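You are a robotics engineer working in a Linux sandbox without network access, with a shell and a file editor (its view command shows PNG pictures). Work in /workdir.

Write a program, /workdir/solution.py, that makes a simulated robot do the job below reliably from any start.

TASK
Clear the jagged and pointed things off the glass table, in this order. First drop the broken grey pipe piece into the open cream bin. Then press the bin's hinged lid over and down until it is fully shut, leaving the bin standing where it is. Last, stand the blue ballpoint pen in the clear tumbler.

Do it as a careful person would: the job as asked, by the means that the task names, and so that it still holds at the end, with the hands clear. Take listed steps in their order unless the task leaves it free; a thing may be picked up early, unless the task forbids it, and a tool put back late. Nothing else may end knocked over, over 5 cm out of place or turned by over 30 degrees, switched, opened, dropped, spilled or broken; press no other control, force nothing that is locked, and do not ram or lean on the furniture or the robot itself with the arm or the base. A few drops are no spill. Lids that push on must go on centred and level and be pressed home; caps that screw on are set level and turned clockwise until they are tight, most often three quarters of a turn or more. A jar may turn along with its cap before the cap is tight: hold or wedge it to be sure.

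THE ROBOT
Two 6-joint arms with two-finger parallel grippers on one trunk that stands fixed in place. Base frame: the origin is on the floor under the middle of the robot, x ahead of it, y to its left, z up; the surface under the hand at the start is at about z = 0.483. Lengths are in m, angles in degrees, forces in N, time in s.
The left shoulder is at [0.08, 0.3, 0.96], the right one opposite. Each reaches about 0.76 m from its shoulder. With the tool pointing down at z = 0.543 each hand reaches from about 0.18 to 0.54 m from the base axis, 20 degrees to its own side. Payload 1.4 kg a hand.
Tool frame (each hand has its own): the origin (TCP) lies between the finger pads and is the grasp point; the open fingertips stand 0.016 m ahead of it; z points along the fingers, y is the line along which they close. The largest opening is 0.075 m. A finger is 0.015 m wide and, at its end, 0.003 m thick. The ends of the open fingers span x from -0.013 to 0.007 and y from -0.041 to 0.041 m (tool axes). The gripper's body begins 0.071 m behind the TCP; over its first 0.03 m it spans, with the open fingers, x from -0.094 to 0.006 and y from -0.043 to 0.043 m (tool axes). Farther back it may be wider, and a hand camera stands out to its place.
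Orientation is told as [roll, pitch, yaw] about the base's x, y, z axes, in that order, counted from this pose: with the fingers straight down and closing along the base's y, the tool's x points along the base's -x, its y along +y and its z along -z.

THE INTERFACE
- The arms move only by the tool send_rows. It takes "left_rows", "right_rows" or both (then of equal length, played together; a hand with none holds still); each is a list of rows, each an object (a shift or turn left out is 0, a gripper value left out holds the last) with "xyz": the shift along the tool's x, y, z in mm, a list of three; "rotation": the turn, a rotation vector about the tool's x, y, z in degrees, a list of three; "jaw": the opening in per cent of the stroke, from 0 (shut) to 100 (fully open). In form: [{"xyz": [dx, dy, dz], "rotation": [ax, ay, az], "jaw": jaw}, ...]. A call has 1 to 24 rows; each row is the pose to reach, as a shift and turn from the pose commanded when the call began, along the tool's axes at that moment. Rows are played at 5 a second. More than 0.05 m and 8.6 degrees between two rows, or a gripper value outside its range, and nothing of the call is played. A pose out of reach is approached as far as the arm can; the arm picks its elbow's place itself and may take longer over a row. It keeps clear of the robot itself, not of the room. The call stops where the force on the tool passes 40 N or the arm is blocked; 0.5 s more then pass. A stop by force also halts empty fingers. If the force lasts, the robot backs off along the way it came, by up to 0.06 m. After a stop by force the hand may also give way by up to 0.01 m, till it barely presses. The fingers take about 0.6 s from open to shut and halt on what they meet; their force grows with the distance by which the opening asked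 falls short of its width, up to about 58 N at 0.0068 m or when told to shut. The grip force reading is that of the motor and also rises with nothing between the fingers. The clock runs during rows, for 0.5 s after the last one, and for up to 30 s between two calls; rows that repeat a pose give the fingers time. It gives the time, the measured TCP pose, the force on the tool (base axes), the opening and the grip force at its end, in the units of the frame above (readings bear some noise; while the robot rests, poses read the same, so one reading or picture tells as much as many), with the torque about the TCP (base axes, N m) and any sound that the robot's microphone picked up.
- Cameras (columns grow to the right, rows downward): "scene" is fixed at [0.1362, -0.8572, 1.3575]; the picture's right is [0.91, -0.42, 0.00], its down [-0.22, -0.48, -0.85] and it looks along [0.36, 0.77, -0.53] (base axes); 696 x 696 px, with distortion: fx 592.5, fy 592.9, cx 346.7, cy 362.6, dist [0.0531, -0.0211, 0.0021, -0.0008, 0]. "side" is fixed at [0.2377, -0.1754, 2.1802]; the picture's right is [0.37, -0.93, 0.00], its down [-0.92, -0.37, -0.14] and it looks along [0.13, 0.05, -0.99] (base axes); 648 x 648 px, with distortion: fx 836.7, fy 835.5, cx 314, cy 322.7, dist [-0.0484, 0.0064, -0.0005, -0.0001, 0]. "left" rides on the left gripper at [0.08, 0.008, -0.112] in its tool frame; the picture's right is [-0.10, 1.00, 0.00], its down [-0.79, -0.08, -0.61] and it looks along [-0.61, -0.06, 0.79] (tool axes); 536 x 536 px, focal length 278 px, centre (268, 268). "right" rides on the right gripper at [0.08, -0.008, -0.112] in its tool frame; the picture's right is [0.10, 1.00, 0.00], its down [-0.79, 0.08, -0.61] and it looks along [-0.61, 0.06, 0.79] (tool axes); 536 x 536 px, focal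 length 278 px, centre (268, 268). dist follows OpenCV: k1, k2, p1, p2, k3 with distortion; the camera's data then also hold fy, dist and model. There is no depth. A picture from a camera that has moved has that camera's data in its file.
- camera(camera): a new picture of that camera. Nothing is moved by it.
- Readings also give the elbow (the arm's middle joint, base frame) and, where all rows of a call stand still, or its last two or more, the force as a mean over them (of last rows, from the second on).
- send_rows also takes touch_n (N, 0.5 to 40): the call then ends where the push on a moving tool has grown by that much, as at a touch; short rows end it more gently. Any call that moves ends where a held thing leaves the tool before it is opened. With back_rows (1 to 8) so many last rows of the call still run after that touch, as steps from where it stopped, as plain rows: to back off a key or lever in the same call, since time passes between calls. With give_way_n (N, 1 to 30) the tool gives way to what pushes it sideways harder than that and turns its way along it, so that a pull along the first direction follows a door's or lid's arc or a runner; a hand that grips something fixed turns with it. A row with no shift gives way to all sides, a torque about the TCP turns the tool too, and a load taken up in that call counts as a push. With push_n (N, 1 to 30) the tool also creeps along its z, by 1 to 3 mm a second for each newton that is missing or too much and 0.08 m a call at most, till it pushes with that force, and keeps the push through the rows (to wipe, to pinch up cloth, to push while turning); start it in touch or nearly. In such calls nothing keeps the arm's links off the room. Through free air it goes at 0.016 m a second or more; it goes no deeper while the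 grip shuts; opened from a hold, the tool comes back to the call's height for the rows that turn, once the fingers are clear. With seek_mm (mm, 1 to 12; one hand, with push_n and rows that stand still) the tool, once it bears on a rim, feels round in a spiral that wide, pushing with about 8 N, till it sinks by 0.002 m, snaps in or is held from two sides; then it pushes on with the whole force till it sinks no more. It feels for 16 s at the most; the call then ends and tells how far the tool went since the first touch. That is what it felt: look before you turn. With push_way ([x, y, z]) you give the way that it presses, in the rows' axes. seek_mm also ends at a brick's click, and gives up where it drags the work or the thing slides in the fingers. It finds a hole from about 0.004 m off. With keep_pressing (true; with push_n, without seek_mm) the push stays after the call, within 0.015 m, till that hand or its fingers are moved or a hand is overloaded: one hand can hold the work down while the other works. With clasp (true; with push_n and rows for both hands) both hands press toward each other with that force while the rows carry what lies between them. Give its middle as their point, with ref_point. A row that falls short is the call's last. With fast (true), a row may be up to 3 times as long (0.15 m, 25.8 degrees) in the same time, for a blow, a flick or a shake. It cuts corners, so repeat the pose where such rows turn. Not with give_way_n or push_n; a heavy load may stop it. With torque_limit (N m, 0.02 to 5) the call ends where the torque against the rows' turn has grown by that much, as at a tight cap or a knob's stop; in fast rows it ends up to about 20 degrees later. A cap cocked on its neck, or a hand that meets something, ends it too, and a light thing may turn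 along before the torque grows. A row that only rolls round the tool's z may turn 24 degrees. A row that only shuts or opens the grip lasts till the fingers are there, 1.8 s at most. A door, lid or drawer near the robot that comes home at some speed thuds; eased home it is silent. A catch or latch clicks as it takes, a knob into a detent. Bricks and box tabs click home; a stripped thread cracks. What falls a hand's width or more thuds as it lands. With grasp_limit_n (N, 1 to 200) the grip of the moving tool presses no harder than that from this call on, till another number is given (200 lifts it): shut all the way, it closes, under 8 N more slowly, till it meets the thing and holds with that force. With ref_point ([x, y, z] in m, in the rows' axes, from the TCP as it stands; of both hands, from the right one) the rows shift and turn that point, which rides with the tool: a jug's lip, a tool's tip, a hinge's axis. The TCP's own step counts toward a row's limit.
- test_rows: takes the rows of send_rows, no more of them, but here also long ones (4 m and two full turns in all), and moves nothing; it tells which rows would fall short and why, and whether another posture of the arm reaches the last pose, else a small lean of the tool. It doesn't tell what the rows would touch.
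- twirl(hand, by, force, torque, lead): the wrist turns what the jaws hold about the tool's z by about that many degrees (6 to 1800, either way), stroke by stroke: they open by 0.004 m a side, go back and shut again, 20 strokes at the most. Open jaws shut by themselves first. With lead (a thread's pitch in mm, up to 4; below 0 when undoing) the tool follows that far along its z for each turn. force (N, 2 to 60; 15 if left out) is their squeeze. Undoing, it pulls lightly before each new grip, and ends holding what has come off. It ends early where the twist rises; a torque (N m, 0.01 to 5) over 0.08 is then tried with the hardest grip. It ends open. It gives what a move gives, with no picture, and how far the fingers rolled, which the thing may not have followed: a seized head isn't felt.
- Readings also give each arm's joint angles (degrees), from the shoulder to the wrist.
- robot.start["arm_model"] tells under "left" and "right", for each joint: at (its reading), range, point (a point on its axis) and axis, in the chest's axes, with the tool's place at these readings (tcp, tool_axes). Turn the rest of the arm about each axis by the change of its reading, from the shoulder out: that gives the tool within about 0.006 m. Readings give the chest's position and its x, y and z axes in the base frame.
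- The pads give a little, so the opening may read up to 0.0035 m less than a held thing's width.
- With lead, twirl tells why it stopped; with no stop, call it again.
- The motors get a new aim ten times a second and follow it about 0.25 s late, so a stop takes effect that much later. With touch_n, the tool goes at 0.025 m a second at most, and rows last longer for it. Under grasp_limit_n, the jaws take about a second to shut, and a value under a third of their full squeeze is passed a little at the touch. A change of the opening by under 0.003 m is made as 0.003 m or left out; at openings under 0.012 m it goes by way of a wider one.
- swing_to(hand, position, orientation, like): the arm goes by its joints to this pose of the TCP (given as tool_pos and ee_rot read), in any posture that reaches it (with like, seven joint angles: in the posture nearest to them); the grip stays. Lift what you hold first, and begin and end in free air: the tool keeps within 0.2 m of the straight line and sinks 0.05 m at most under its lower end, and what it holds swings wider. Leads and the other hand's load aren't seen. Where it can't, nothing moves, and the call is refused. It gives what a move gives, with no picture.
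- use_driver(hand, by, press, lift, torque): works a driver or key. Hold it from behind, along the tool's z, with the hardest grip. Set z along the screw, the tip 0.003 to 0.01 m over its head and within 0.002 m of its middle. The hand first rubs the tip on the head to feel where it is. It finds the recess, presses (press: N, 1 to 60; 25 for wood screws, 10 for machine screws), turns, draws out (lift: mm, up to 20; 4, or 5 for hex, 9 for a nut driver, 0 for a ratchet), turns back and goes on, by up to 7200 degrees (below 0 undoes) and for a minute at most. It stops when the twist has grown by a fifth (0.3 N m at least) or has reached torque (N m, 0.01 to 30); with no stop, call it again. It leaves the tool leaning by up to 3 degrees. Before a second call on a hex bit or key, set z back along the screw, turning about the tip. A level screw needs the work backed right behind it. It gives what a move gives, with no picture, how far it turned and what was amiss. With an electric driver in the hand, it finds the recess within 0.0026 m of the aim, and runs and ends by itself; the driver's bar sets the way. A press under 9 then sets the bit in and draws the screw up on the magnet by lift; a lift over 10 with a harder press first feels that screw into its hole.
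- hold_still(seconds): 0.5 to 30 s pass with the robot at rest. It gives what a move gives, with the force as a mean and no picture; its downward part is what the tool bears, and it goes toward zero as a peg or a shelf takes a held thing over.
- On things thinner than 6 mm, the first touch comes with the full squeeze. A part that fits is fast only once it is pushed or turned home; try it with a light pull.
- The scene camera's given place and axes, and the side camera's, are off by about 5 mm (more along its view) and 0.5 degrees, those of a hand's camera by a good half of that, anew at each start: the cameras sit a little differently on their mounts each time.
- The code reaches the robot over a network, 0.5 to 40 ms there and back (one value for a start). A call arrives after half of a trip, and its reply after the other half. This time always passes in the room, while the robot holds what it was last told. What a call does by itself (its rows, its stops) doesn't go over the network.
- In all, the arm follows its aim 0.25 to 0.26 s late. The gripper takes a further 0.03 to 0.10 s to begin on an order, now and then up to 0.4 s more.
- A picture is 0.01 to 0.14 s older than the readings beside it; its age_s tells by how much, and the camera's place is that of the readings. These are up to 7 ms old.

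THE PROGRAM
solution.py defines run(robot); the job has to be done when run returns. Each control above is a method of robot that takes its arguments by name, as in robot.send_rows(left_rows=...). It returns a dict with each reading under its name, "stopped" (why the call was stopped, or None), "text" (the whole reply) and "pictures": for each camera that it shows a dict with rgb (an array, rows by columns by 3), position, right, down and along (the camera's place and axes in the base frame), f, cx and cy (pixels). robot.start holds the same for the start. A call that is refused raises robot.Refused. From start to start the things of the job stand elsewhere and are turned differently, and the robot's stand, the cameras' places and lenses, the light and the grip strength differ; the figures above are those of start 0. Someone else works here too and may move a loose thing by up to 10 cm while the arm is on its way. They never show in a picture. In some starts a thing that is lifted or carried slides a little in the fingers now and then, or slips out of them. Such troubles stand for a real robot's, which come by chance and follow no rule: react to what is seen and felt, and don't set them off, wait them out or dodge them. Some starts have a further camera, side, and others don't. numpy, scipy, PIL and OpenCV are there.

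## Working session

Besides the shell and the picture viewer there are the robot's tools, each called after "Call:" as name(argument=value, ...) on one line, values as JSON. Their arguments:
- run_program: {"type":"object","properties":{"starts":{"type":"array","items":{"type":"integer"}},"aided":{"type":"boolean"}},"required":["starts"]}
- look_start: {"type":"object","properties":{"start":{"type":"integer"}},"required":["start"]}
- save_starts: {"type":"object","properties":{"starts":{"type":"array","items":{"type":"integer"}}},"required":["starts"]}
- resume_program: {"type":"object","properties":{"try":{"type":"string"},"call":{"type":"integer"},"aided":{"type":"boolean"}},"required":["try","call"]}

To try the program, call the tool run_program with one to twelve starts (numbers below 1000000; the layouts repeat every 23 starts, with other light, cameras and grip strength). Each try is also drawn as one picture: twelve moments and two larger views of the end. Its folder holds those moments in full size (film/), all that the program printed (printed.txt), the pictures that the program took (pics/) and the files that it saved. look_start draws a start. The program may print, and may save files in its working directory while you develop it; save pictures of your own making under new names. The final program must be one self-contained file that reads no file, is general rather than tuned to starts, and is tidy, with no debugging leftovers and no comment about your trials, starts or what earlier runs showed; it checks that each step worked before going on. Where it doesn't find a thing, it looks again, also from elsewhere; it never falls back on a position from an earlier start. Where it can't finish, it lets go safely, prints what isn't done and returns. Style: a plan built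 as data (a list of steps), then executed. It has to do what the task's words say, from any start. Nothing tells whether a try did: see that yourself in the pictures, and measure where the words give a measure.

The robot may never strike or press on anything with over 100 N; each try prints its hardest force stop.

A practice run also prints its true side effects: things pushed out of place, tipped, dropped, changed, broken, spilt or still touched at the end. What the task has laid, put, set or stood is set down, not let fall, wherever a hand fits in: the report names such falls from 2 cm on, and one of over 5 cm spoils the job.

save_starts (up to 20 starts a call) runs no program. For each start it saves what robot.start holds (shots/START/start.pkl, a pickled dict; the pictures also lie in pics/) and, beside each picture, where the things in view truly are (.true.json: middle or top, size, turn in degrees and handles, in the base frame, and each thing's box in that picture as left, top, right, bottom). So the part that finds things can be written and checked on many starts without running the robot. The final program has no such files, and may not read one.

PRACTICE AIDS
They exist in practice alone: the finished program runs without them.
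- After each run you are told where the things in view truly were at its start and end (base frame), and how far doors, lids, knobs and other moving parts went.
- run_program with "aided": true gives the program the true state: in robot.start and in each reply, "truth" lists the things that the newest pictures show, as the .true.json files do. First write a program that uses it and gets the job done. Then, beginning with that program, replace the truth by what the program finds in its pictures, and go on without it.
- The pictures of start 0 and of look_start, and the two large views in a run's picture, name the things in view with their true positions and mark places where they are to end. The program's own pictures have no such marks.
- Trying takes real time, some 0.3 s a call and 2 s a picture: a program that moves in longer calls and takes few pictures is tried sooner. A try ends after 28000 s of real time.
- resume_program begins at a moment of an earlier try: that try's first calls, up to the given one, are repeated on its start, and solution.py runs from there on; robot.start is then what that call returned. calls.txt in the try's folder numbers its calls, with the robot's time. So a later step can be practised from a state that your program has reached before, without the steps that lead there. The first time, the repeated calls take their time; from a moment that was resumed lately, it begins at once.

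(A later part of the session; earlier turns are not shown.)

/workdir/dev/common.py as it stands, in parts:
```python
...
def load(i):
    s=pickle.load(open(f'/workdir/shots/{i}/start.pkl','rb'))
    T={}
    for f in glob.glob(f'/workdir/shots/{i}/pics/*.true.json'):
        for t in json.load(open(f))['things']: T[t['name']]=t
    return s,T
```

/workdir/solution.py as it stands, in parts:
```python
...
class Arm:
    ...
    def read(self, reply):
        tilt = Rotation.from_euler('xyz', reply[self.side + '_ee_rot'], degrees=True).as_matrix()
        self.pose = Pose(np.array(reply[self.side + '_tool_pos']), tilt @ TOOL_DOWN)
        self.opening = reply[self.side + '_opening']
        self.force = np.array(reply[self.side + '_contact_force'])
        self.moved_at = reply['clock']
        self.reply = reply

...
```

```bash
cd /workdir && sed -n 260,500p src/80_job.py; cat dev/dbg.py; cat dev/t_rough.py
```

```text
        if self.load:
            return
        self.survey(PIPE)
        arm, grasp = self.approach(PIPE, choose)
        arm.line(arm.told.backed(-0.015), 0.006)
        DBG_SNAP(self, arm.side)
        self.lift(arm, PIPE, grasp)

    def drop_pipe(self):
        arm, aimed_at = self.load.arm, np.zeros(3)
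        for _ in range(3):
            self.glance([])
            if np.linalg.norm(self.bin.foot - aimed_at) < 0.025:
                self.check_grip()
                self.let_go(STROKE)
                self.thud = 'thud' in arm.reply['text']
                DBG_SNAP(self, arm.side)
                return
            aimed_at = self.bin.foot
            self.go(arm, *best([drop_pose(self.room(arm), self.bin, self.load.held)], 'the pipe piece cannot be brought over the bin'))
            DBG_SNAP(self, arm.side)
        raise Trouble('the bin does not keep its place')

    def left_over(self, shape, place, radius):
        """Whether the thing was within that radius of the place, seen from above, when it last left the fingers."""
        return not self.load and shape in self.left_at and np.linalg.norm((self.left_at[shape] - place)[:2]) < radius

    def pipe_is_in_bin(self):
        """Whether it fell at the bin's mouth and was heard to land in it, or else is nowhere on the table."""
        if not (self.bin and self.left_over(PIPE, self.bin.foot, DRUM.radius + 0.05)):
            return False
        self.clear_hands()
        return self.thud or bool(self.seek(PIPE))

    # ---- the lid

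    def lid_angle(self):
        angles = np.r_[0, 3, 6, 10:LID_OPEN:6, LID_OPEN]
        scores = lid_scores([replace(self.bin, lid=angle) for angle in angles], [self.view(camera) for camera in self.fixed])
        DBG('lid', np.round(scores, 2), DBG_LID())
        return angles[np.argmax(scores)]

    def push_lid(self, first, last):
        stroke, arm = best([(*lid_stroke(self.room(arm, [DRUM], alone=True), self.bin, first, last), arm)
                            for arm in self.arms], 'no hand can get at the lid')
        DBG('stroke', arm.side, first, last, arm.linkage.postures([stroke[0], stroke[-1]]))
        self.park(self.other(arm))
        arm.grip(0)
        self.go(arm, stroke[0])
        arm.way_out = arm.told
        self.bin = replace(self.bin, lid=last)
        arm.play(stroke)
        if last == 0:
            arm.press(-UP, 8)
            self.lid_pressed = True
        arm.withdraw(arm.pose.shifted(0.05 * self.bin.lid_pose(last).R[:, 2]))
        self.park(arm)

    def shut_lid(self):
        """Pushes the lid over, a stretch at a time, and presses it home."""
        self.glance([])
        self.lid_pressed = False
        for _ in range(4):
            self.bin = replace(self.bin, lid=self.lid_angle())
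            self.push_lid(self.bin.lid + 13, 0 if self.bin.lid < 55 else self.bin.lid - 45)
            if self.lid_pressed:
                return
        raise Trouble('the lid does not come down')

    def lid_is_shut(self):
        return self.lid_pressed and self.lid_angle() <= LID_SHUT

    # ---- the pen

    def take_pen(self):
        if self.load:
            return
        self.survey(PEN)
        arm, grasp = self.approach(PEN, lambda arm: pen_grasp(
            self.room(arm, [PEN, TUMBLER], alone=True), self.places[PEN], self.places[TUMBLER]))
        arm.line(arm.told.backed(-0.009), 0.006)
        arm.grip(0.02)
        beyond = arm.feel_table()
        DBG('beyond', 1000 * beyond)
        if np.linalg.norm(beyond) > 0.007:
            goal = arm.true_pose.shifted(beyond + 0.008 * UP)
            arm.withdraw(arm.pose.shifted(0.015 * UP))
            arm.reach(goal)
            arm.feel_table()
        DBG_SNAP(self, arm.side)
        self.lift(arm, PEN, grasp)

    def watch(self, watcher):
        """The watcher's view, placed by the tumbler and told in the frame of the other tool as that is read."""
        view = self.view(watcher.side)
        eye = self.look_closely(watcher, TUMBLER, view)
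        view.settle(self.other(watcher).pose.inverse() @ eye)
        return view

    def locate_pen(self, views):
        """Learns from such views the holding arm's bias and the pen's swing in the fingers. Tells if they show the pen."""
        arm, held = self.load.arm, self.load.held
        grip = np.array([held.inverse().p[0], 0, 0])

        def swung(angle):
            axes = turn([0, angle, 0]) @ held.R
            return Pose(held.place(grip) - axes @ grip, axes)

        ends, scores = triangulate(HELD_PEN, views, [swung(angle) for angle in range(-42, 43, 6)], ARM_ERROR)
        DBG_DUMP(views, held, arm.pose)
        DBG('  pen', np.array(scores), arm.pose.R @ unit(ends[1] - ends[0]), DBG_ERR(PEN, arm.pose @ Pose(ends.mean(0), axes_from([0, 1, 0], ends[1] - ends[0])[:, [2, 0, 1]])))
        if sum(scores) < 1.6 * PEN.chance:
            return False
        self.load.held = swung(turn_of(axes_from([0, 1, 0], ends[1] - ends[0]) @ axes_from([0, 1, 0], held.R[:, 0]).T)[1])
        arm.bias = Pose(arm.pose.R @ (ends.mean(0) - self.load.held.p), np.eye(3))
        arm.load = load_balls(PEN, self.load.held)
        DBG('  swing', turn_of(self.load.held.R @ held.R.T)[1], 'bias', 1000 * arm.bias.p)
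        return True

    def plan_insertion(self, like=None):
        return best([insertion(self.room(self.load.arm, [TUMBLER]), self.places[TUMBLER], self.load.held, like)],
                    'the pen cannot be brought into the tumbler')[0]

    def watch_posts(self, watcher, track):
        """Two poses from which the watcher sees the tumbler and the pen over it: the second from the side, the first across that."""
        arm, tumbler, pen = self.load.arm, self.places[TUMBLER], track[0] @ self.load.held
        room = self.room(watcher, [TUMBLER])
        room.solids.append(balls(*arm.balls(arm.linkage.postures(track), loaded=False)))
        targets = np.array([tumbler.p, tumbler.p + TUMBLER.height * UP, pen.p, track[0].p])
        posts, wishes = [], [(track[0].R[:, 1], 0, 30), (UP, 60, 90)]
        for _ in range(2):
            pose, = best([viewpoint(room, watcher.mount, targets, 0.22, wishes, [TUMBLER.solid(tumbler)])],
                         'the other hand cannot watch the tumbler')
            posts.insert(0, pose)
            sight = unit(pen.p - (pose @ watcher.mount).p)
            DBG('post', sight, np.linalg.norm(pen.p - (pose @ watcher.mount).p))
            wishes = [(sight, 70, 90), (pen.R[:, 0], 45, 90)]
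        return posts

    def stand_pen(self):
        """Lowers the pen into the tumbler by stages, guided by the other hand's camera."""
        arm = self.load.arm
        watcher = self.other(arm)
        self.park(watcher)
        self.glance([TUMBLER])
        track = self.plan_insertion()
        DBG('insertion', arm.linkage.postures(track[::2]), (track[0] @ self.load.held).R[:, 0])
        self.go(arm, track[0])
        watcher.grip(STROKE)
        across, beside = self.watch_posts(watcher, track)
        self.go(watcher, across)
        first_view = self.watch(watcher)
        self.go(watcher, beside)
        for stage in range(3):
            self.check_grip()
            if self.locate_pen([first_view, self.watch(watcher)]):
                track = self.plan_insertion(track[0].R)
            elif stage < 2:
                raise Trouble('the pen is not seen over the tumbler')
            arm.reach(track[stage], 0.004)
            arm.way_out = arm.way_out or arm.told
        self.let_go(0.035)
        arm.reach(track[3], 0.02)
        self.places[PEN] = Pose(self.places[TUMBLER].p + 0.1 * UP, turn([0, 90, 0]))

    def pen_leans(self, views):
        middle = self.places[TUMBLER].p[:2]
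        seen = [search(STOOD_PEN, view, middle - 0.02, middle + 0.02, STOOD_PEN.rests, give=IN_A_GLASS) for view in views]
        DBG('leans', [np.array([s.score for s in one[:3]]) for one in seen])
        pen = agreed(STOOD_PEN, seen)
        DBG('  ', pen and pen.R[:, 0], pen and DBG_ERR(PEN, pen))
        return pen is not None and abs(pen.R[2, 0]) > 0.6

    def pen_is_in_tumbler(self):
        if not (TUMBLER in self.places and self.left_over(PEN, self.places[TUMBLER].p, 2 * TUMBLER.radius)):
            return False
        self.clear_hands()
        if self.pen_leans([self.view(camera) for camera in self.fixed]):
            return True
        arm = self.look_from_above([self.places[TUMBLER].p[:2]])
        view = self.view(arm.side)
        view.settle(self.look_closely(arm, TUMBLER, view))
        return self.pen_leans([view])

    def hands_are_clear(self):
        return not self.load and all(np.abs(arm.posture - arm.rest).max() < 10 for arm in self.arms)


# ---------------------------------------------------------------- the plan

@dataclass
class Step:
    name: str
    actions: tuple
    check: object
    tries: int


PLAN = [
    Step('drop the pipe piece in the bin', (Job.take_pipe, Job.drop_pipe), Job.pipe_is_in_bin, 7),
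    Step("shut the bin's lid", (Job.shut_lid,), Job.lid_is_shut, 4),
    Step('stand the pen in the tumbler', (Job.take_pen, Job.stand_pen), Job.pen_is_in_tumbler, 7),
]
WIND_UP = Step('empty the hands and take them clear', (Job.wind_up,), Job.hands_are_clear, 3)


def attempt(job, action):
    """Runs the action. Gives its result, or False if it went wrong."""
    try:
        DBG('=====', action.__name__)
        return action(job)
    except (Trouble, job.robot.Refused) as trouble:
        print(f'{action.__name__}: {trouble}')
        DBG('TROUBLE', action.__name__, trouble)
        return False


def carry_out(job, step):
    for _ in range(step.tries):
        if any(attempt(job, action) is False for action in step.actions):
            attempt(job, Job.recover)
        if attempt(job, step.check):
            return True
    return False


def run(robot):
    DBG_TRUTH(robot.start)
    job = Job(robot)
    undone = list(itertools.dropwhile(lambda step: carry_out(job, step), PLAN))
    if not carry_out(job, WIND_UP):
        undone.append(WIND_UP)
    print('Not done: ' + '; '.join(step.name for step in undone) + '.' if undone else 'The job is done.')
import pickle
TRUTH, COUNT = {}, [0]
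np.set_printoptions(precision=3, suppress=True, linewidth=200)
def DBG(*a):
    with open('log.txt', 'a') as f:
        print(*[np.round(x, 4) if isinstance(x, np.ndarray) else (round(float(x), 4) if isinstance(x, float) else x) for x in a], file=f)
def extra(r):
    skip = ('clock', 'left_', 'right_', 'chest', 'right joints', 'left joints')
    return [l for l in r['text'].split('\n') if not l.startswith(skip)], r['clock']
def truth(r): return {t['name']: t for t in r.get('truth') or []}
def DBG_TRUTH(r): TRUTH.update(truth(r))
def DBG_LID(): return TRUTH.get('pedal bin lid', {}).get('now')
def DBG_ERR(shape, pose):
    t = TRUTH.get({'pipe piece': 'broken pipe piece', 'pen': 'ballpoint pen', 'tumbler': 'tumbler', 'bin': 'pedal bin'}[shape.name])
    if not t: return ''
    c = np.array(t.get('centre', t.get('top')))
    mine = pose.place([0, 0.038, 0]) if shape.name == 'pipe piece' else pose.p
    return 'ERR %s yaw %.0f/%.0f tilt %s' % (np.round(1000 * (mine - c)), bearing(pose.R[:, 0]), t['yaw'], t.get('tilt'))
def DBG_SNAP(job, cam):
    r = job.robot.camera(camera=cam); DBG_TRUTH(r)
    DBG('snap', cam, [(n[:6], t.get('centre'), t.get('yaw'), t.get('tilt')) for n, t in truth(r).items() if n in ('broken pipe piece', 'ballpoint pen')])
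def DBG_DRAW(shape, view, s):
    im = (view.rgb[..., ::-1] * (0.6 + 0.4 * view.clear[..., None])).astype(np.uint8).copy()
    for p in edge_pixels(shape, view, s.pose, s.eye)[1]:
        if np.abs(p).max() < 5000: cv2.circle(im, (int(round(p[0])), int(round(p[1]))), 1, (0, 255, 0), -1)
    COUNT[0] += 1
    cv2.imwrite('fit%02d.jpg' % COUNT[0], im)


def DBG_DUMP(views, held, tool):
    COUNT[0] += 1
    pickle.dump(dict(views=[dict(rgb=v.rgb.astype(np.uint8), clear=v.clear, eye=(v.eye.p, v.eye.R), f=v.focal[0]) for v in views], held=(held.p, held.R), tool=(tool.p, tool.R), truth=dict(TRUTH)), open('held%02d.pkl' % COUNT[0], 'wb'))


def DBG_SEEN(views, seen):
    for v, s in zip(views, seen): DBG_DRAW(PEN, v, s)


import os; os.environ['OMP_NUM_THREADS']='1'; os.environ['OPENBLAS_NUM_THREADS']='1'
exec(open('/workdir/dev/vt.py').read()); exec(open('/workdir/src/80_job.py').read())
cv2.setNumThreads(1)
from multiprocessing import Pool
def pic(path):
    d=json.load(open(path+'.json')); d['rgb']=cv2.imread(path+'.png')[...,::-1]; return d
def variant(v,k):
    v.stacks={}
    if k=='old': v.maps['rough']=ramp(blur(v.steep, 1.0), 1.0 * v.faint, 4 * v.faint); return
    sg,lo,hi=k
    fine=np.sqrt(sum(dot(h,h) for h in (g-blur(g,sg) for g in v.slope)))
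    v.maps['rough']=ramp(blur(fine,1.0),lo*v.faint,hi*v.faint)
VARS=['old',(1.5,0.7,2.5),(1.0,0.5,2.0)]
up=Pose(np.array([0.278,-0.079,0.517]),turn(46*UP)@turn([0,154,0]))
items=[(i,None,None) for i in sorted(int(os.path.basename(d)) for d in glob.glob('shots/*'))[::2]]
items+=[(10,[f'runs/015_start10/pics/{n}' for n in ns],up) for ns in (('044_scene','045_side'),('037_right',),('052_right',),('067_right',))]
def one(it):
    i,files,tp=it
    s,T=load(i); job=Job(Fake(s)); b=true_pose('bin',T); B=Bin(b.p,bearing(b.R[:,0]),LID_OPEN)
    views=[]
    for name,p in ([(f.split('_')[-1],pic(f)) for f in files] if files else [(c,s['pictures'][c]) for c in ('scene','side')]):
        fixed=name in ('scene','side'); v=View(p,FIXED_DOUBT if fixed else HAND_DOUBT)
        for a in job.arms:
            if fixed: v.hide_balls(*a.balls(a.rest if files else None))
            elif a.side==name:
                for c in hand_hulls(0.04): v.hide((v.eye@a.mount.inverse()).place(c))
        if fixed:
            for c in B.hulls(): v.hide(c)
        views.append(v)
    tp=tp or true_pose('pipe',T); out={}
    for k in VARS:
        out[k]=[]
        for v in views:
            variant(v,k)
            f=search(PIPE,v,*WORK_AREA,PIPE.rests)
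            ok=[x.pose.near(tp,0.04,15) for x in f]
            out[k].append((max([x.score for x,o in zip(f,ok) if o]+[0]),max([x.score for x,o in zip(f,ok) if not o and not x.pose.near(tp,0.06,180)]+[-1]),max([x.score for x,o in zip(f,ok) if not o and x.pose.near(tp,0.06,180)]+[-1])))
    return out
if __name__=='__main__':
    with Pool(2) as p: res=p.map(one,items,1)
    for k in VARS:
        a=np.array([r[k] for it,r in zip(items,res) if not it[1]])
        print(k)
        for c,n in enumerate(('scene','side')): print(' ',n,'true',np.percentile(a[:,c,0],[5,15,25,50,75]).round(2),'false',np.percentile(a[:,c,1],[50,75,90,97,100]).round(2),'shifted',np.percentile(a[:,c,2],[90,100]).round(2), 'wrong first',((a[:,c,1]>a[:,c,0])&(a[:,c,1]>0.25)).sum())
        print('  ',' | '.join(' '.join('%.2f/%.2f'%x[:2] for x in r[k]) for it,r in zip(items,res) if it[1]))
```

```bash
cd /workdir && python dev/build.py && python -c "import ast;ast.parse(open('solution.py').read())" && wc -l solution.py && cat dev/sum.sh dev/log.sh dev/build.py
```

```text
1727 lines
1726 solution.py
#!/bin/bash
for d in "$@"; do echo "== $d"; grep -E '^(TROUBLE|grasp|  pen|leans|stroke)' $d/log.txt | sed -e 's/ \[\[.*//' -e 's/array//g' -e 's/\(  pen \[[^]]*\]\) \[[^]]*\]/\1/' | cut -c1-130 | awk '/^  pen/{n++; if(n%4!=1&&n%4!=0) next} {print}'; grep -E '^play' $d/log.txt | python3 -c "
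import sys,re
m=0
for l in sys.stdin:
    f=[float(x) for x in re.search(r' F \[([^]]*)\]',l).group(1).split()]; m=max(m,sum(x*x for x in f)**.5)
print('maxF',round(m,1))"; done
#!/bin/bash
# usage: log.sh run [from-pattern]
grep -v -E '^(play|reach)' runs/$1/log.txt | sed -n "/${2:-.}/,\$p" | cut -c1-${3:-170}
import sys,glob
parts=sorted(glob.glob('/workdir/src/*.py'))
if 'final' in sys.argv:
    text=''.join(l for p in parts for l in open(p) if 'DBG' not in l)
else:
    text=''.join(open(p).read() for p in parts[:1]+['/workdir/dev/dbg.py']+parts[1:])
compile(text,'solution.py','exec')
open('/workdir/solution.py','w').write(text.rstrip()+'\n'); print(len(text.split('\n')),'lines')
```

Call:
run_program(starts=[9,10,11,15,16,17,19], aided=true)

```text
start 9: the program ran to its end; ended at 212 s after 101 calls; force stops 0; side effects: none; picture: runs/019_start9/film.png
truly, at the start (base frame, m): broken pipe piece middle [0.329, -0.123, 0.51], turned 96.0 degrees; bin top [0.55, -0.23, 0.507], turned 180.0 degrees; pedal bin lid middle [0.55, -0.378, 0.957], turned to 94.0 degrees (shut 0.0, open 94.0); ballpoint pen middle [0.437, 0.046, 0.488], turned -93.0 degrees; tumbler top [0.36, 0.008, 0.495], turned -89.0 degrees; mobile phone middle [0.564, 0.383, 0.584], turned 160.0 degrees; pedal bin middle [0.55, -0.23, 0.656], turned 180.0 degrees
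truly, at the end (base frame, m): pedal bin lid middle [0.55, -0.229, 0.846], turned to -0.0 degrees (shut 0.0, open 94.0); ballpoint pen middle [0.367, 0.0, 0.552], turned 115.0 degrees; tumbler top [0.36, 0.008, 0.495], turned -89.0 degrees; mobile phone middle [0.564, 0.383, 0.584], turned 160.0 degrees; plastic bag middle [0.184, 0.52, 0.412]
truly, parts that move: pedal bin lid turns from 0 (shut) to 94 (open) degrees: 94 at the start, -0 to 94 on the way, -0 at the end; pedal turns from 0 (shut) to 6 (open) degrees: -0 at the start, -0 to -0 on the way, -0 at the end; phone side key slides from 0 (shut) to 1 (open) mm: -0 at the start, -0 to -0 on the way, -0 at the end
The job is done.

start 10: the program ran to its end; ended at 238 s after 112 calls; force stops 0; side effects: none; picture: runs/019_start10/film.png
truly, at the start (base frame, m): broken pipe piece middle [0.262, -0.206, 0.51], turned 133.0 degrees; pedal bin lid middle [0.55, -0.378, 0.957], turned to 94.0 degrees (shut 0.0, open 94.0); ballpoint pen middle [0.413, -0.023, 0.488], turned 33.0 degrees; tumbler top [0.273, 0.077, 0.495], turned -171.0 degrees; mobile phone middle [0.564, 0.383, 0.584], turned 160.0 degrees; pedal bin middle [0.55, -0.23, 0.656], turned 180.0 degrees; tumbler middle [0.273, 0.077, 0.529], turned -171.0 degrees
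truly, at the end (base frame, m): pedal bin lid middle [0.55, -0.229, 0.846], turned to -0.0 degrees (shut 0.0, open 94.0); ballpoint pen middle [0.269, 0.087, 0.551], turned -69.0 degrees; tumbler top [0.273, 0.077, 0.495], turned -171.0 degrees
truly, parts that move: pedal bin lid turns from 0 (shut) to 94 (open) degrees: 94 at the start, -0 to 94 on the way, -0 at the end; pedal turns from 0 (shut) to 6 (open) degrees: -0 at the start, -0 to -0 on the way, -0 at the end
take_pen: the pen is no longer where it was seen
The job is done.

start 11: the program ran to its end; ended at 240 s after 111 calls; force stops 0; side effects: none; picture: runs/019_start11/film.png
truly, at the start (base frame, m): broken pipe piece middle [0.296, -0.092, 0.51], turned 131.0 degrees; bin top [0.55, -0.23, 0.507], turned 180.0 degrees; pedal bin lid middle [0.55, -0.378, 0.957], turned to 94.0 degrees (shut 0.0, open 94.0); ballpoint pen middle [0.44, 0.088, 0.488], turned 137.0 degrees; tumbler top [0.312, 0.103, 0.495], turned 30.0 degrees; mobile phone middle [0.564, 0.383, 0.584], turned 160.0 degrees; pedal bin middle [0.55, -0.23, 0.656], turned 180.0 degrees; tumbler middle [0.312, 0.103, 0.529], turned 30.0 degrees
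truly, at the end (base frame, m): pedal bin lid middle [0.55, -0.229, 0.846], turned to -0.0 degrees (shut 0.0, open 94.0); ballpoint pen middle [0.309, 0.078, 0.56], turned -98.0 degrees; tumbler top [0.312, 0.103, 0.495], turned 30.0 degrees; mobile phone middle [0.564, 0.383, 0.584], turned 160.0 degrees
truly, parts that move: pedal bin lid turns from 0 (shut) to 94 (open) degrees: 94 at the start, -0 to 94 on the way, -0 at the end; pedal turns from 0 (shut) to 6 (open) degrees: -0 at the start, -0 to -0 on the way, -0 at the end
stand_pen: the tumbler is no longer where it was seen
The job is done.

start 15: the program ran to its end; ended at 200 s after 99 calls; force stops 0; side effects: none; picture: runs/019_start15/film.png
truly, at the start (base frame, m): broken pipe piece middle [0.274, -0.157, 0.51], turned 113.0 degrees; pedal bin lid middle [0.55, -0.378, 0.957], turned to 94.0 degrees (shut 0.0, open 94.0); ballpoint pen middle [0.42, 0.039, 0.488], turned -57.0 degrees; tumbler top [0.306, -0.012, 0.495], turned -130.0 degrees; mobile phone middle [0.564, 0.383, 0.584], turned 160.0 degrees; pedal bin middle [0.55, -0.23, 0.656], turned 180.0 degrees
truly, at the end (base frame, m): pedal bin lid middle [0.55, -0.229, 0.846], turned to -0.0 degrees (shut 0.0, open 94.0); ballpoint pen middle [0.306, -0.025, 0.551], turned 58.0 degrees; tumbler top [0.306, -0.012, 0.495], turned -130.0 degrees
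truly, parts that move: pedal bin lid turns from 0 (shut) to 94 (open) degrees: 94 at the start, -0 to 94 on the way, -0 at the end; pedal turns from 0 (shut) to 6 (open) degrees: -0 at the start, -0 to -0 on the way, -0 at the end
The job is done.

start 16: the program ran to its end; ended at 210 s after 98 calls; force stops 0; side effects: none; picture: runs/019_start16/film.png
truly, at the start (base frame, m): broken pipe piece middle [0.298, -0.137, 0.51], turned 166.0 degrees; bin top [0.55, -0.23, 0.507], turned 180.0 degrees; pedal bin lid middle [0.55, -0.378, 0.957], turned to 94.0 degrees (shut 0.0, open 94.0); ballpoint pen middle [0.429, 0.092, 0.488], turned 69.0 degrees; tumbler top [0.331, 0.113, 0.495], turned -14.0 degrees; mobile phone middle [0.564, 0.383, 0.584], turned 160.0 degrees; pedal bin middle [0.55, -0.23, 0.656], turned 180.0 degrees; tumbler middle [0.331, 0.113, 0.529], turned -14.0 degrees
truly, at the end (base frame, m): pedal bin lid middle [0.55, -0.229, 0.846], turned to -0.0 degrees (shut 0.0, open 94.0); ballpoint pen middle [0.338, 0.12, 0.551], turned -141.0 degrees; tumbler top [0.331, 0.113, 0.495], turned -14.0 degrees; mobile phone middle [0.564, 0.383, 0.584], turned 160.0 degrees; plastic bag middle [0.184, 0.52, 0.412]
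truly, parts that move: pedal bin lid turns from 0 (shut) to 94 (open) degrees: 94 at the start, -0 to 94 on the way, -0 at the end; pedal turns from 0 (shut) to 6 (open) degrees: -0 at the start, -0 to -0 on the way, -0 at the end
The job is done.

start 17: the program ran to its end; ended at 319 s after 161 calls; force stops 0; side effects: none; picture: runs/019_start17/film.png
truly, at the start (base frame, m): broken pipe piece middle [0.425, -0.05, 0.51], turned -86.0 degrees; pedal bin lid middle [0.55, -0.378, 0.957], turned to 94.0 degrees (shut 0.0, open 94.0); ballpoint pen middle [0.453, 0.123, 0.488], turned -121.0 degrees; tumbler top [0.321, 0.137, 0.495], turned 139.0 degrees; mobile phone middle [0.564, 0.383, 0.584], turned 160.0 degrees; pedal bin middle [0.55, -0.23, 0.656], turned 180.0 degrees; tumbler middle [0.321, 0.137, 0.529], turned 139.0 degrees
truly, at the end (base frame, m): pedal bin lid middle [0.55, -0.229, 0.846], turned to -0.0 degrees (shut 0.0, open 94.0); ballpoint pen middle [0.319, 0.151, 0.551], turned -95.0 degrees; tumbler top [0.317, 0.14, 0.495], turned 137.0 degrees
truly, parts that move: pedal bin lid turns from 0 (shut) to 94 (open) degrees: 94 at the start, -0 to 94 on the way, -0 at the end; pedal turns from 0 (shut) to 6 (open) degrees: -0 at the start, -0 to -0 on the way, -0 at the end
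take_pen: the pen is no longer where it was seen
stand_pen: the left arm is held back
stand_pen: the other hand cannot watch the tumbler
The job is done.

start 19: the program ran to its end; ended at 284 s after 128 calls; force stops 0; side effects: none; picture: runs/019_start19/film.png
truly, at the start (base frame, m): broken pipe piece middle [0.29, -0.213, 0.51], turned -172.0 degrees; bin top [0.567, -0.285, 0.507], turned -3.0 degrees; pedal bin lid middle [0.575, -0.137, 0.957], turned to 94.0 degrees (shut 0.0, open 94.0); ballpoint pen middle [0.401, -0.051, 0.488], turned 147.0 degrees; tumbler top [0.223, -0.012, 0.495], turned -11.0 degrees; mobile phone middle [0.564, 0.333, 0.584], turned 160.0 degrees; pedal bin middle [0.567, -0.285, 0.656], turned -3.0 degrees; pedal middle [0.559, -0.435, 0.522], turned to -0.0 degrees (shut 0.0, open 6.0)
truly, at the end (base frame, m): pedal bin lid middle [0.567, -0.286, 0.846], turned to -0.0 degrees (shut 0.0, open 94.0); ballpoint pen middle [0.227, -0.002, 0.551], turned -114.0 degrees; tumbler top [0.223, -0.012, 0.495], turned -11.0 degrees
truly, parts that move: pedal bin lid turns from 0 (shut) to 94 (open) degrees: 94 at the start, -0 to 94 on the way, -0 at the end; pedal turns from 0 (shut) to 6 (open) degrees: -0 at the start, -0 to -0 on the way, -0 at the end
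take_pen: the right arm stopped: stopped in row 2 (right hand): the held thing left the tool; the commanded pose is now the measured one
The job is done.
```

```bash
cd /workdir && cat dev/rough_out.txt; dev/log.sh 019_start11 take_pen 190; echo; dev/log.sh 019_start17 take_pen 190
```

```text
old
  scene true [0.37 0.48 0.54 0.65 0.71] false [0.3  0.32 0.36 0.4  0.41] shifted [-1. -1.] wrong first 2
  side true [0.45 0.5  0.54 0.63 0.68] false [0.27 0.34 0.39 0.43 0.45] shifted [-1.    0.14] wrong first 1
   0.63/0.29 0.44/0.24 | 0.00/0.21 | 0.00/0.18 | 0.31/0.15
(1.5, 0.7, 2.5)
  scene true [0.37 0.49 0.56 0.66 0.71] false [0.28 0.33 0.36 0.4  0.43] shifted [-1.    0.16] wrong first 2
  side true [0.48 0.52 0.56 0.63 0.68] false [0.28 0.34 0.39 0.43 0.45] shifted [-1.    0.15] wrong first 1
   0.69/0.29 0.45/0.24 | 0.00/0.21 | 0.00/0.18 | 0.37/0.18
(1.0, 0.5, 2.0)
  scene true [0.38 0.5  0.58 0.67 0.73] false [0.29 0.33 0.37 0.4  0.44] shifted [-1.    0.16] wrong first 2
  side true [0.49 0.53 0.57 0.64 0.69] false [0.27 0.34 0.39 0.43 0.45] shifted [-1.    0.15] wrong first 1
   0.73/0.29 0.50/0.25 | 0.27/0.21 | 0.39/0.18 | 0.41/0.18
===== take_pen
find tumbler [0.311 0.106 0.483] ERR [ -1.   3. -12.] yaw -0/30 tilt None
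find pen [0.441 0.09  0.488] ERR [ 1.  2. -0.] yaw 137/137 tilt 7
best 0.0775 no hand can get at the pen
grasp left [ 0.045 -0.001  0.012] 0.03 [ 0.242 -0.336 -0.91 ] [[-23.705  85.078  81.154  -7.66  -12.137  16.041]]
close pen [0.772 0.668 0.47  0.307]
  moved [  7.573 -11.217   0.   ] bias [ -9.69   13.097 -11.19 ] [ 2.395  1.576 -0.036] ERR [ 9. -9. -0.] yaw 138/137 tilt 7
close pen [0.931 0.566 0.484 0.443]
  moved [-6.059 -4.057  0.   ] bias [  0.85    8.306 -14.848] [ 4.012  3.77  -0.002] ERR [-5. -2. -0.] yaw 139/137 tilt 7
close pen [0.928 0.918 0.916 0.419]
  moved [-8.149 -4.116  0.   ] bias [  3.399   8.165 -16.093] [4.324 4.03  0.103] ERR [-7. -2. -0.] yaw 139/137 tilt 7
beyond [ 4.676 -5.385 -0.   ]
snap left [('broken', [0.574, -0.247, 0.535], -69.0, 153), ('ballpo', [0.44, 0.088, 0.488], 136.0, 7)]
snap left [('broken', [0.574, -0.247, 0.535], -69.0, 153), ('ballpo', [0.446, 0.088, 0.547], 136.0, 6)]
===== stand_pen
find tumbler [0.313 0.105 0.483] ERR [  1.   3. -46.] yaw -0/30 tilt 0
best 0.0492 the pen cannot be brought into the tumbler
insertion [[-59.261  64.268  81.4    64.554  41.936  48.923]
 [-60.663  89.098  61.859  60.333  41.219  47.313]] [0.138 0.239 0.961]
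best 0.0377 the other hand cannot watch the tumbler
post [-0.187  0.785 -0.59 ] 0.2923
best 0.0375 the other hand cannot watch the tumbler
post [ 0.018  0.202 -0.979] 0.2674
close tumbler [0.153 0.117 0.059 0.045]
TROUBLE stand_pen the tumbler is no longer where it was seen
===== recover
===== pen_is_in_tumbler
===== take_pen
===== stand_pen
find tumbler [0.311 0.105 0.483] ERR [ -1.   2. -46.] yaw 0/30 tilt 0
best 0.0492 the pen cannot be brought into the tumbler
insertion [[-12.711  52.826 111.812  18.087 -49.946 -86.441]
 [-10.702  80.08   95.195   9.828 -49.808 -83.331]] [-0.071 -0.266  0.961]
best 0.0554 the other hand cannot watch the tumbler
post [-0.527  0.845 -0.088] 0.1982
best 0.0595 the other hand cannot watch the tumbler
post [ 0.486  0.814 -0.318] 0.1828
close tumbler [ 0.778  0.567 -0.006 -0.015]
  moved [-11.695  -1.072   0.   ] bias [ 7.044 -0.927 -4.863] [-1.213  3.997 -0.083] ERR [-12.   1. -46.] yaw -0/30 tilt 0
close tumbler [0.596 0.465 0.137 0.038]
  moved [-0.557  2.     0.   ] bias [ 0.822 -2.378 -4.703] [-1.857  3.446 -0.159] ERR [ -1.   4. -46.] yaw -0/30 tilt 0
  pen [0.578 0.724] [-0.012 -0.285  0.958] ERR [-0.  8. -9.] yaw -92/-95 tilt 74
  swing 0.5063 bias [  4.75   11.831 -11.111]
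best 0.0505 the pen cannot be brought into the tumbler
close tumbler [0.427 0.073 0.048 0.031]
  moved [-1.907  5.796  0.   ] bias [ 1.577 -6.632 -1.677] [-1.361  2.7    0.084] ERR [ -2.   8. -46.] yaw -0/30 tilt 0
  pen [0.632 0.666] [-0.029 -0.285  0.958] ERR [-3.  4. -5.] yaw -96/-94 tilt 75
  swing -1.163 bias [ 3.455  8.579 -9.303]
best 0.0475 the pen cannot be brought into the tumbler
close tumbler [0.501 0.063 0.053 0.025]
  moved [-2.991  9.113  0.   ] bias [ 2.789 -9.934  0.198] [-0.881  2.544  0.094] ERR [ -4.  11. -46.] yaw -0/30 tilt 0
  pen [0.639 0.676] [-0.046 -0.314  0.948] ERR [-3.  6. -6.] yaw -98/-97 tilt 75
  swing -1.9202 bias [ 3.215  8.001 -8.692]
best 0.0426 the pen cannot be brought into the tumbler
===== pen_is_in_tumbler
leans [array([0.708, 0.701, 0.547]), array([0.678, 0.53 , 0.514])]
   [-0.099 -0.47   0.877] ERR [ 1.  2. -2.] yaw -102/-98 tilt 66
===== wind_up
===== hands_are_clear

===== take_pen
find tumbler [0.32  0.141 0.483] ERR [ -1.   4. -12.] yaw -0/139 tilt None
find pen [0.454 0.129 0.488] ERR [ 1.  5. -0.] yaw -120/-121 tilt 7
best 0.105 no hand can get at the pen
grasp left [0.044 0.    0.013] 0.03 [ 0.138  0.239 -0.961] [[-41.048  99.073  42.079  42.017  15.691  78.43 ]]
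close pen [0.967 0.475 0.447 0.328]
  moved [ -3.531 -12.312   0.   ] bias [ 1.497 10.768 -8.469] [-1.433  0.719  0.034] ERR [-3. -7. -0.] yaw -123/-121 tilt 7
close pen [0.946 0.66  0.474 0.468]
  moved [ -2.248 -13.171   0.   ] bias [ 0.752 11.971 -8.952] [-1.271  0.638  0.103] ERR [-1. -8. -0.] yaw -123/-121 tilt 7
close pen [0.305 0.074 0.074 0.054]
TROUBLE take_pen the pen is no longer where it was seen
===== recover
===== pen_is_in_tumbler
===== take_pen
find tumbler [0.32  0.141 0.483] ERR [ -1.   4. -12.] yaw -0/139 tilt None
find pen [0.394 0.058 0.488] ERR [-1.  6. -0.] yaw -120/-121 tilt 7
best 0.1141 no hand can get at the pen
grasp left [-0.05  -0.     0.013] 0.03 [-0.139 -0.238 -0.961] [[-16.999  96.879  48.076  38.826 -15.558 -76.159]]
close pen [0.908 0.566 0.43  0.401]
  moved [-9.342 -2.767  0.   ] bias [10.442  3.792 -8.984] [ 0.349 -0.26   0.06 ] ERR [-10.   3.  -0.] yaw -123/-121 tilt 7
close pen [0.968 0.484 0.327 0.31 ]
  moved [-10.27   -5.193   0.   ] bias [10.392  4.801 -8.747] [-0.272  0.208  0.067] ERR [-11.   0.  -0.] yaw -123/-121 tilt 7
close pen [0.959 0.48  0.32  0.316]
  moved [-9.771 -7.226  0.   ] bias [ 9.824  6.199 -7.762] [-0.463  0.493 -0.018] ERR [-11.  -2.  -0.] yaw -123/-121 tilt 7
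beyond [ 1.103  1.152 -0.   ]
snap left [('broken', [0.584, -0.182, 0.536], 46.0, 134), ('ballpo', [0.392, 0.053, 0.489], -116.0, 45)]
snap left [('broken', [0.584, -0.182, 0.536], 46.0, 134), ('ballpo', [0.386, 0.055, 0.545], -121.0, 40)]
===== stand_pen
find tumbler [0.31  0.139 0.483] ERR [-11.   2. -46.] yaw -0/139 tilt 0
best 0.0634 the pen cannot be brought into the tumbler
insertion [[-47.534  39.733 112.954  23.342  52.546 -75.325]
 [-50.1    66.306 104.496   8.582  52.648 -79.546]] [-0.377 -0.101 -0.92 ]
best 0.0001 the other hand cannot watch the tumbler
post [-0.168  0.779 -0.604] 0.2893
best 0.0001 the other hand cannot watch the tumbler
post [-0.168  0.779 -0.604] 0.2893
close tumbler [ 0.767 -0.004 -0.034 -0.052]
  moved [8.317 1.369 0.   ] bias [-9.127 -5.296 -5.112] [-3.155  0.632 -0.139] ERR [ -2.   4. -46.] yaw 0/139 tilt 0
close tumbler [ 0.773  0.087  0.041 -0.075]
  moved [ 8.314 -2.405  0.   ] bias [-9.79  -2.549 -5.236] [-3.512  0.406  0.167] ERR [ -2.  -0. -46.] yaw 0/139 tilt 0
  pen [0.475 0.463] [-0.347 -0.069 -0.935] ERR [-15.  14. -10.] yaw -169/-160 tilt 69
  swing -3.4903 bias [-18.285  10.086 -10.737]
best 0.0579 the pen cannot be brought into the tumbler
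close tumbler [0.673 0.454 0.093 0.011]
  moved [ 6.033 -1.921  0.   ] bias [-7.976 -2.933 -7.144] [-3.415  0.847  0.138] ERR [ -4.   0. -46.] yaw -0/139 tilt 0
  pen [0.483 0.517] [-0.329 -0.17  -0.929] ERR [-12.   8.  -6.] yaw -153/-146 tilt 72
  swing 1.1465 bias [-15.25    3.223  -6.003]
best 0.061 the pen cannot be brought into the tumbler
close tumbler [ 0.612  0.031 -0.137]
  moved [ 6.457 -0.789  0.   ] bias [-8.555 -3.793 -7.915] [-3.206  0.754  0.173] ERR [ -4.   2. -46.] yaw 0/139 tilt 0
  pen [0.481 0.648] [-0.34  -0.156 -0.927] ERR [ -5. -22.  26.] yaw -155/-146 tilt 71
  swing -0.8873 bias [ -7.261 -24.233  25.64 ]
best 0.061 the pen cannot be brought into the tumbler
TROUBLE stand_pen the left arm is held back
===== recover
===== pen_is_in_tumbler
===== take_pen
===== stand_pen
find tumbler [0.329 0.146 0.483] ERR [ 12.   6. -46.] yaw 0/137 tilt 0
best 0.0657 the pen cannot be brought into the tumbler
insertion [[-42.853  39.183 111.543  21.158  48.97  -69.168]
 [-45.224  65.136 104.304   5.164  49.249 -72.766]] [-0.377 -0.101 -0.92 ]
best -0.0018 the other hand cannot watch the tumbler
TROUBLE stand_pen the other hand cannot watch the tumbler
===== recover
find tumbler [0.329 0.145 0.483] ERR [ 12.   5. -46.] yaw 0/137 tilt 0
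===== pen_is_in_tumbler
===== take_pen
find tumbler [0.315 0.142 0.483] ERR [ -2.   2. -12.] yaw 0/137 tilt None
find pen [ 0.303 -0.113  0.488] ERR [-1.  6. -1.] yaw -121/-122 tilt 45
best 0.1184 no hand can get at the pen
grasp right [-0.048  0.     0.013] 0.03 [-0.072 -0.119 -0.99 ] [[ 43.291  94.164  51.491  42.06   -2.125 -15.306]]
close pen [0.904 0.475 0.372 0.342]
  moved [-5.622  8.364  0.   ] bias [ 5.035 -9.61  -3.653] [-0.643 -0.03   0.014] ERR [-6. 14. -1.] yaw -121/-122 tilt 45
close pen [0.906 0.47  0.461 0.414]
  moved [-5.962  8.946  0.   ] bias [  5.418 -10.267  -4.091] [-0.483 -0.042  0.073] ERR [-7. 15. -1.] yaw -121/-122 tilt 45
close pen [0.899 0.495 0.383 0.354]
  moved [-7.757  5.065  0.   ] bias [ 6.081 -7.953 -3.978] [-1.345  0.654  0.064] ERR [-9. 11. -1.] yaw -121/-122 tilt 45
beyond [ 0.375  0.906 -0.   ]
snap right [('ballpo', [0.305, -0.12, 0.489], -120.0, 45)]
snap right [('ballpo', [0.297, -0.118, 0.547], -123.0, 48)]
===== stand_pen
find tumbler [0.315 0.142 0.483] ERR [ -2.   2. -46.] yaw -0/137 tilt 0
best 0.0702 the pen cannot be brought into the tumbler
insertion [[ 52.213  57.111  97.191 -34.907  34.039 -17.503]
 [ 51.323  81.529  84.237 -46.069  34.813 -18.035]] [-0.    -0.276 -0.961]
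best 0.0399 the other hand cannot watch the tumbler
post [ 0.422 -0.689 -0.59 ] 0.2265
best 0.0545 the other hand cannot watch the tumbler
post [-0.573 -0.288 -0.767] 0.2202
close tumbler [ 0.725  0.119  0.038 -0.024]
  moved [-0.952  2.867 -0.   ] bias [  3.573  -0.93  -11.199] [ 0.988 -1.118  0.068] ERR [ -3.   5. -46.] yaw 0/137 tilt 0
close tumbler [ 0.662  0.322 -0.024 -0.038]
  moved [-4.986  6.974 -0.   ] bias [ 7.961 -7.053 -6.404] [ 0.12  -1.68  -0.012] ERR [ -7.   9. -46.] yaw -0/137 tilt 0
  pen [0.632 0.653] [-0.043 -0.3   -0.953] ERR [ -2.  -4. -16.] yaw -98/-102 tilt 75
  swing 0.5168 bias [  1.556 -16.369 -37.865]
best 0.0699 the pen cannot be brought into the tumbler
close tumbler [ 0.719 -0.041 -0.062 -0.082]
  moved [-5.471  7.776 -0.   ] bias [ 8.526 -7.55  -6.185] [ 0.281 -1.487  0.111] ERR [ -8.  10. -46.] yaw -0/137 tilt 0
  pen [0.588 0.735] [ 0.023 -0.291 -0.956] ERR [ -1.  -3. -12.] yaw -86/-96 tilt 78
  swing 0.9467 bias [  4.793 -14.354 -34.977]
best 0.0694 the pen cannot be brought into the tumbler
close tumbler [ 0.622 -0.043 -0.052 -0.066]
  moved [-5.577  7.128 -0.   ] bias [ 8.627 -6.989 -6.706] [ 0.136 -1.532  0.135] ERR [ -8.   9. -46.] yaw -0/137 tilt 0
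  pen [0.596 0.599] [-0.027 -0.272 -0.962] ERR [ -1.  -4. -19.] yaw -96/-97 tilt 77
  swing -1.7825 bias [  2.855 -16.65  -40.708]
best 0.0703 the pen cannot be brought into the tumbler
===== pen_is_in_tumbler
leans [array([0.785, 0.518, 0.516]), array([0.698, 0.495, 0.49 ])]
   [-0.066 -0.603 -0.795] ERR [-1.  3.  2.] yaw -96/-95 tilt 54
===== wind_up
===== hands_are_clear
```

View /workdir/runs/019_start11/film.png

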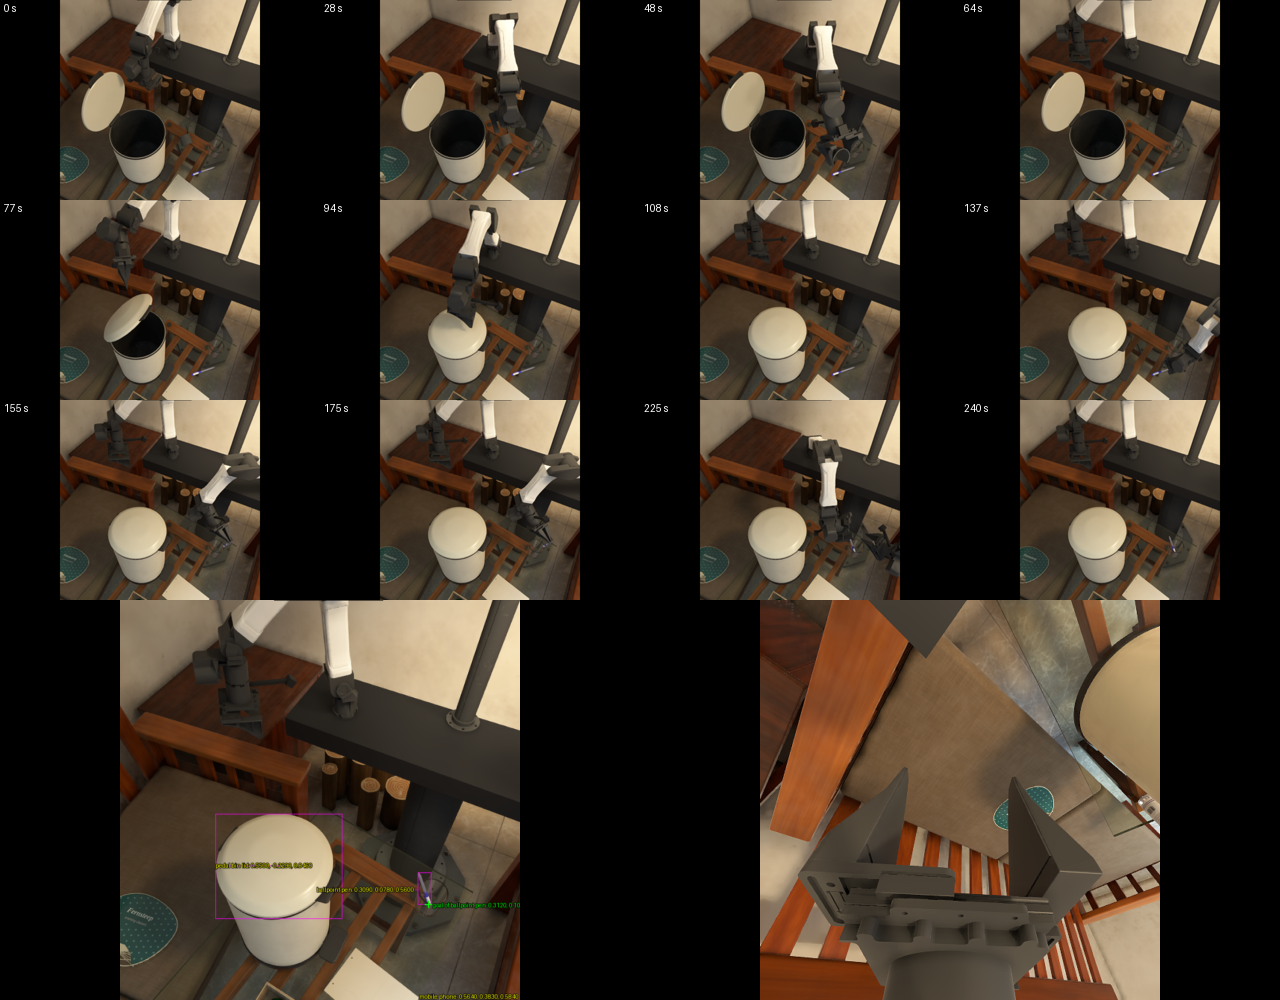

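```bash
cd /workdir && ls start0 start0/pics shots/0 shots/0/pics; grep -rl "part of" --include=*.json --include=*.txt . | head; python - <<'E'
import json,glob
for f in sorted(glob.glob('shots/0/pics/*scene.true.json')):
    for t in json.load(open(f)) if isinstance(json.load(open(f)),list) else [json.load(open(f))]: print(t)
E
```

```text
shots/0:
pics
start.pkl

shots/0/pics:
000_left.json
000_left.png
000_left.true.json
000_right.json
000_right.png
000_right.true.json
000_scene.json
000_scene.png
000_scene.true.json
000_side.json
000_side.png
000_side.true.json

start0:
pics

start0/pics:
000_left.json
000_left.png
000_right.json
000_right.png
000_scene.json
000_scene.png
000_side.json
000_side.png
{'time_s': 0.0, 'things': [{'name': 'broken pipe piece', 'centre': [0.272, -0.232, 0.51], 'size': [0.068, 0.16, 0.055], 'yaw': -170.0, 'tilt': 0, 'foot_top_z': [0.483, 0.538], 'box': [220, 554, 273, 654]}, {'name': 'pedal bin lid', 'centre': [0.578, -0.12, 0.957], 'handles': [[0.577, -0.122, 1.093]], 'moves': 'turns', 'axis': [-0.97, 0.25, 0.0], 'pivot': [0.572, -0.142, 0.832], 'now': 94.0, 'shut_open': [0.0, 94.0], 'box': [324, 201, 481, 363]}, {'name': 'ballpoint pen', 'centre': [0.472, 0.025, 0.488], 'size': [0.14, 0.012, 0.01], 'yaw': -113.0, 'tilt': 7, 'foot_top_z': [0.481, 0.494], 'box': [308, 453, 315, 501]}, {'name': 'tumbler', 'top': [0.372, 0.001, 0.495], 'size': [0.049, 0.049], 'yaw': 95.0}, {'name': 'pedal bin', 'centre': [0.541, -0.263, 0.656], 'size': [0.25, 0.25, 0.345], 'yaw': -14.0, 'tilt': 0, 'foot_top_z': [0.483, 0.828], 'box': [338, 361, 509, 633]}, {'name': 'mobile phone', 'centre': [0.564, 0.383, 0.584], 'size': [0.069, 0.14, 0.008], 'yaw': 160.0, 'tilt': 0, 'foot_top_z': [0.58, 0.588], 'box': [277, 335, 306, 365]}, {'name': 'pedal', 'centre': [0.504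, -0.408, 0.522], 'handles': [[0.503, -0.411, 0.527]], 'moves': 'turns', 'axis': [0.97, -0.25, 0.0], 'pivot': [0.564, -0.171, 0.519], 'now': -0.0, 'shut_open': [0.0, 6.0], 'box': [404, 613, 469, 653]}]}
```

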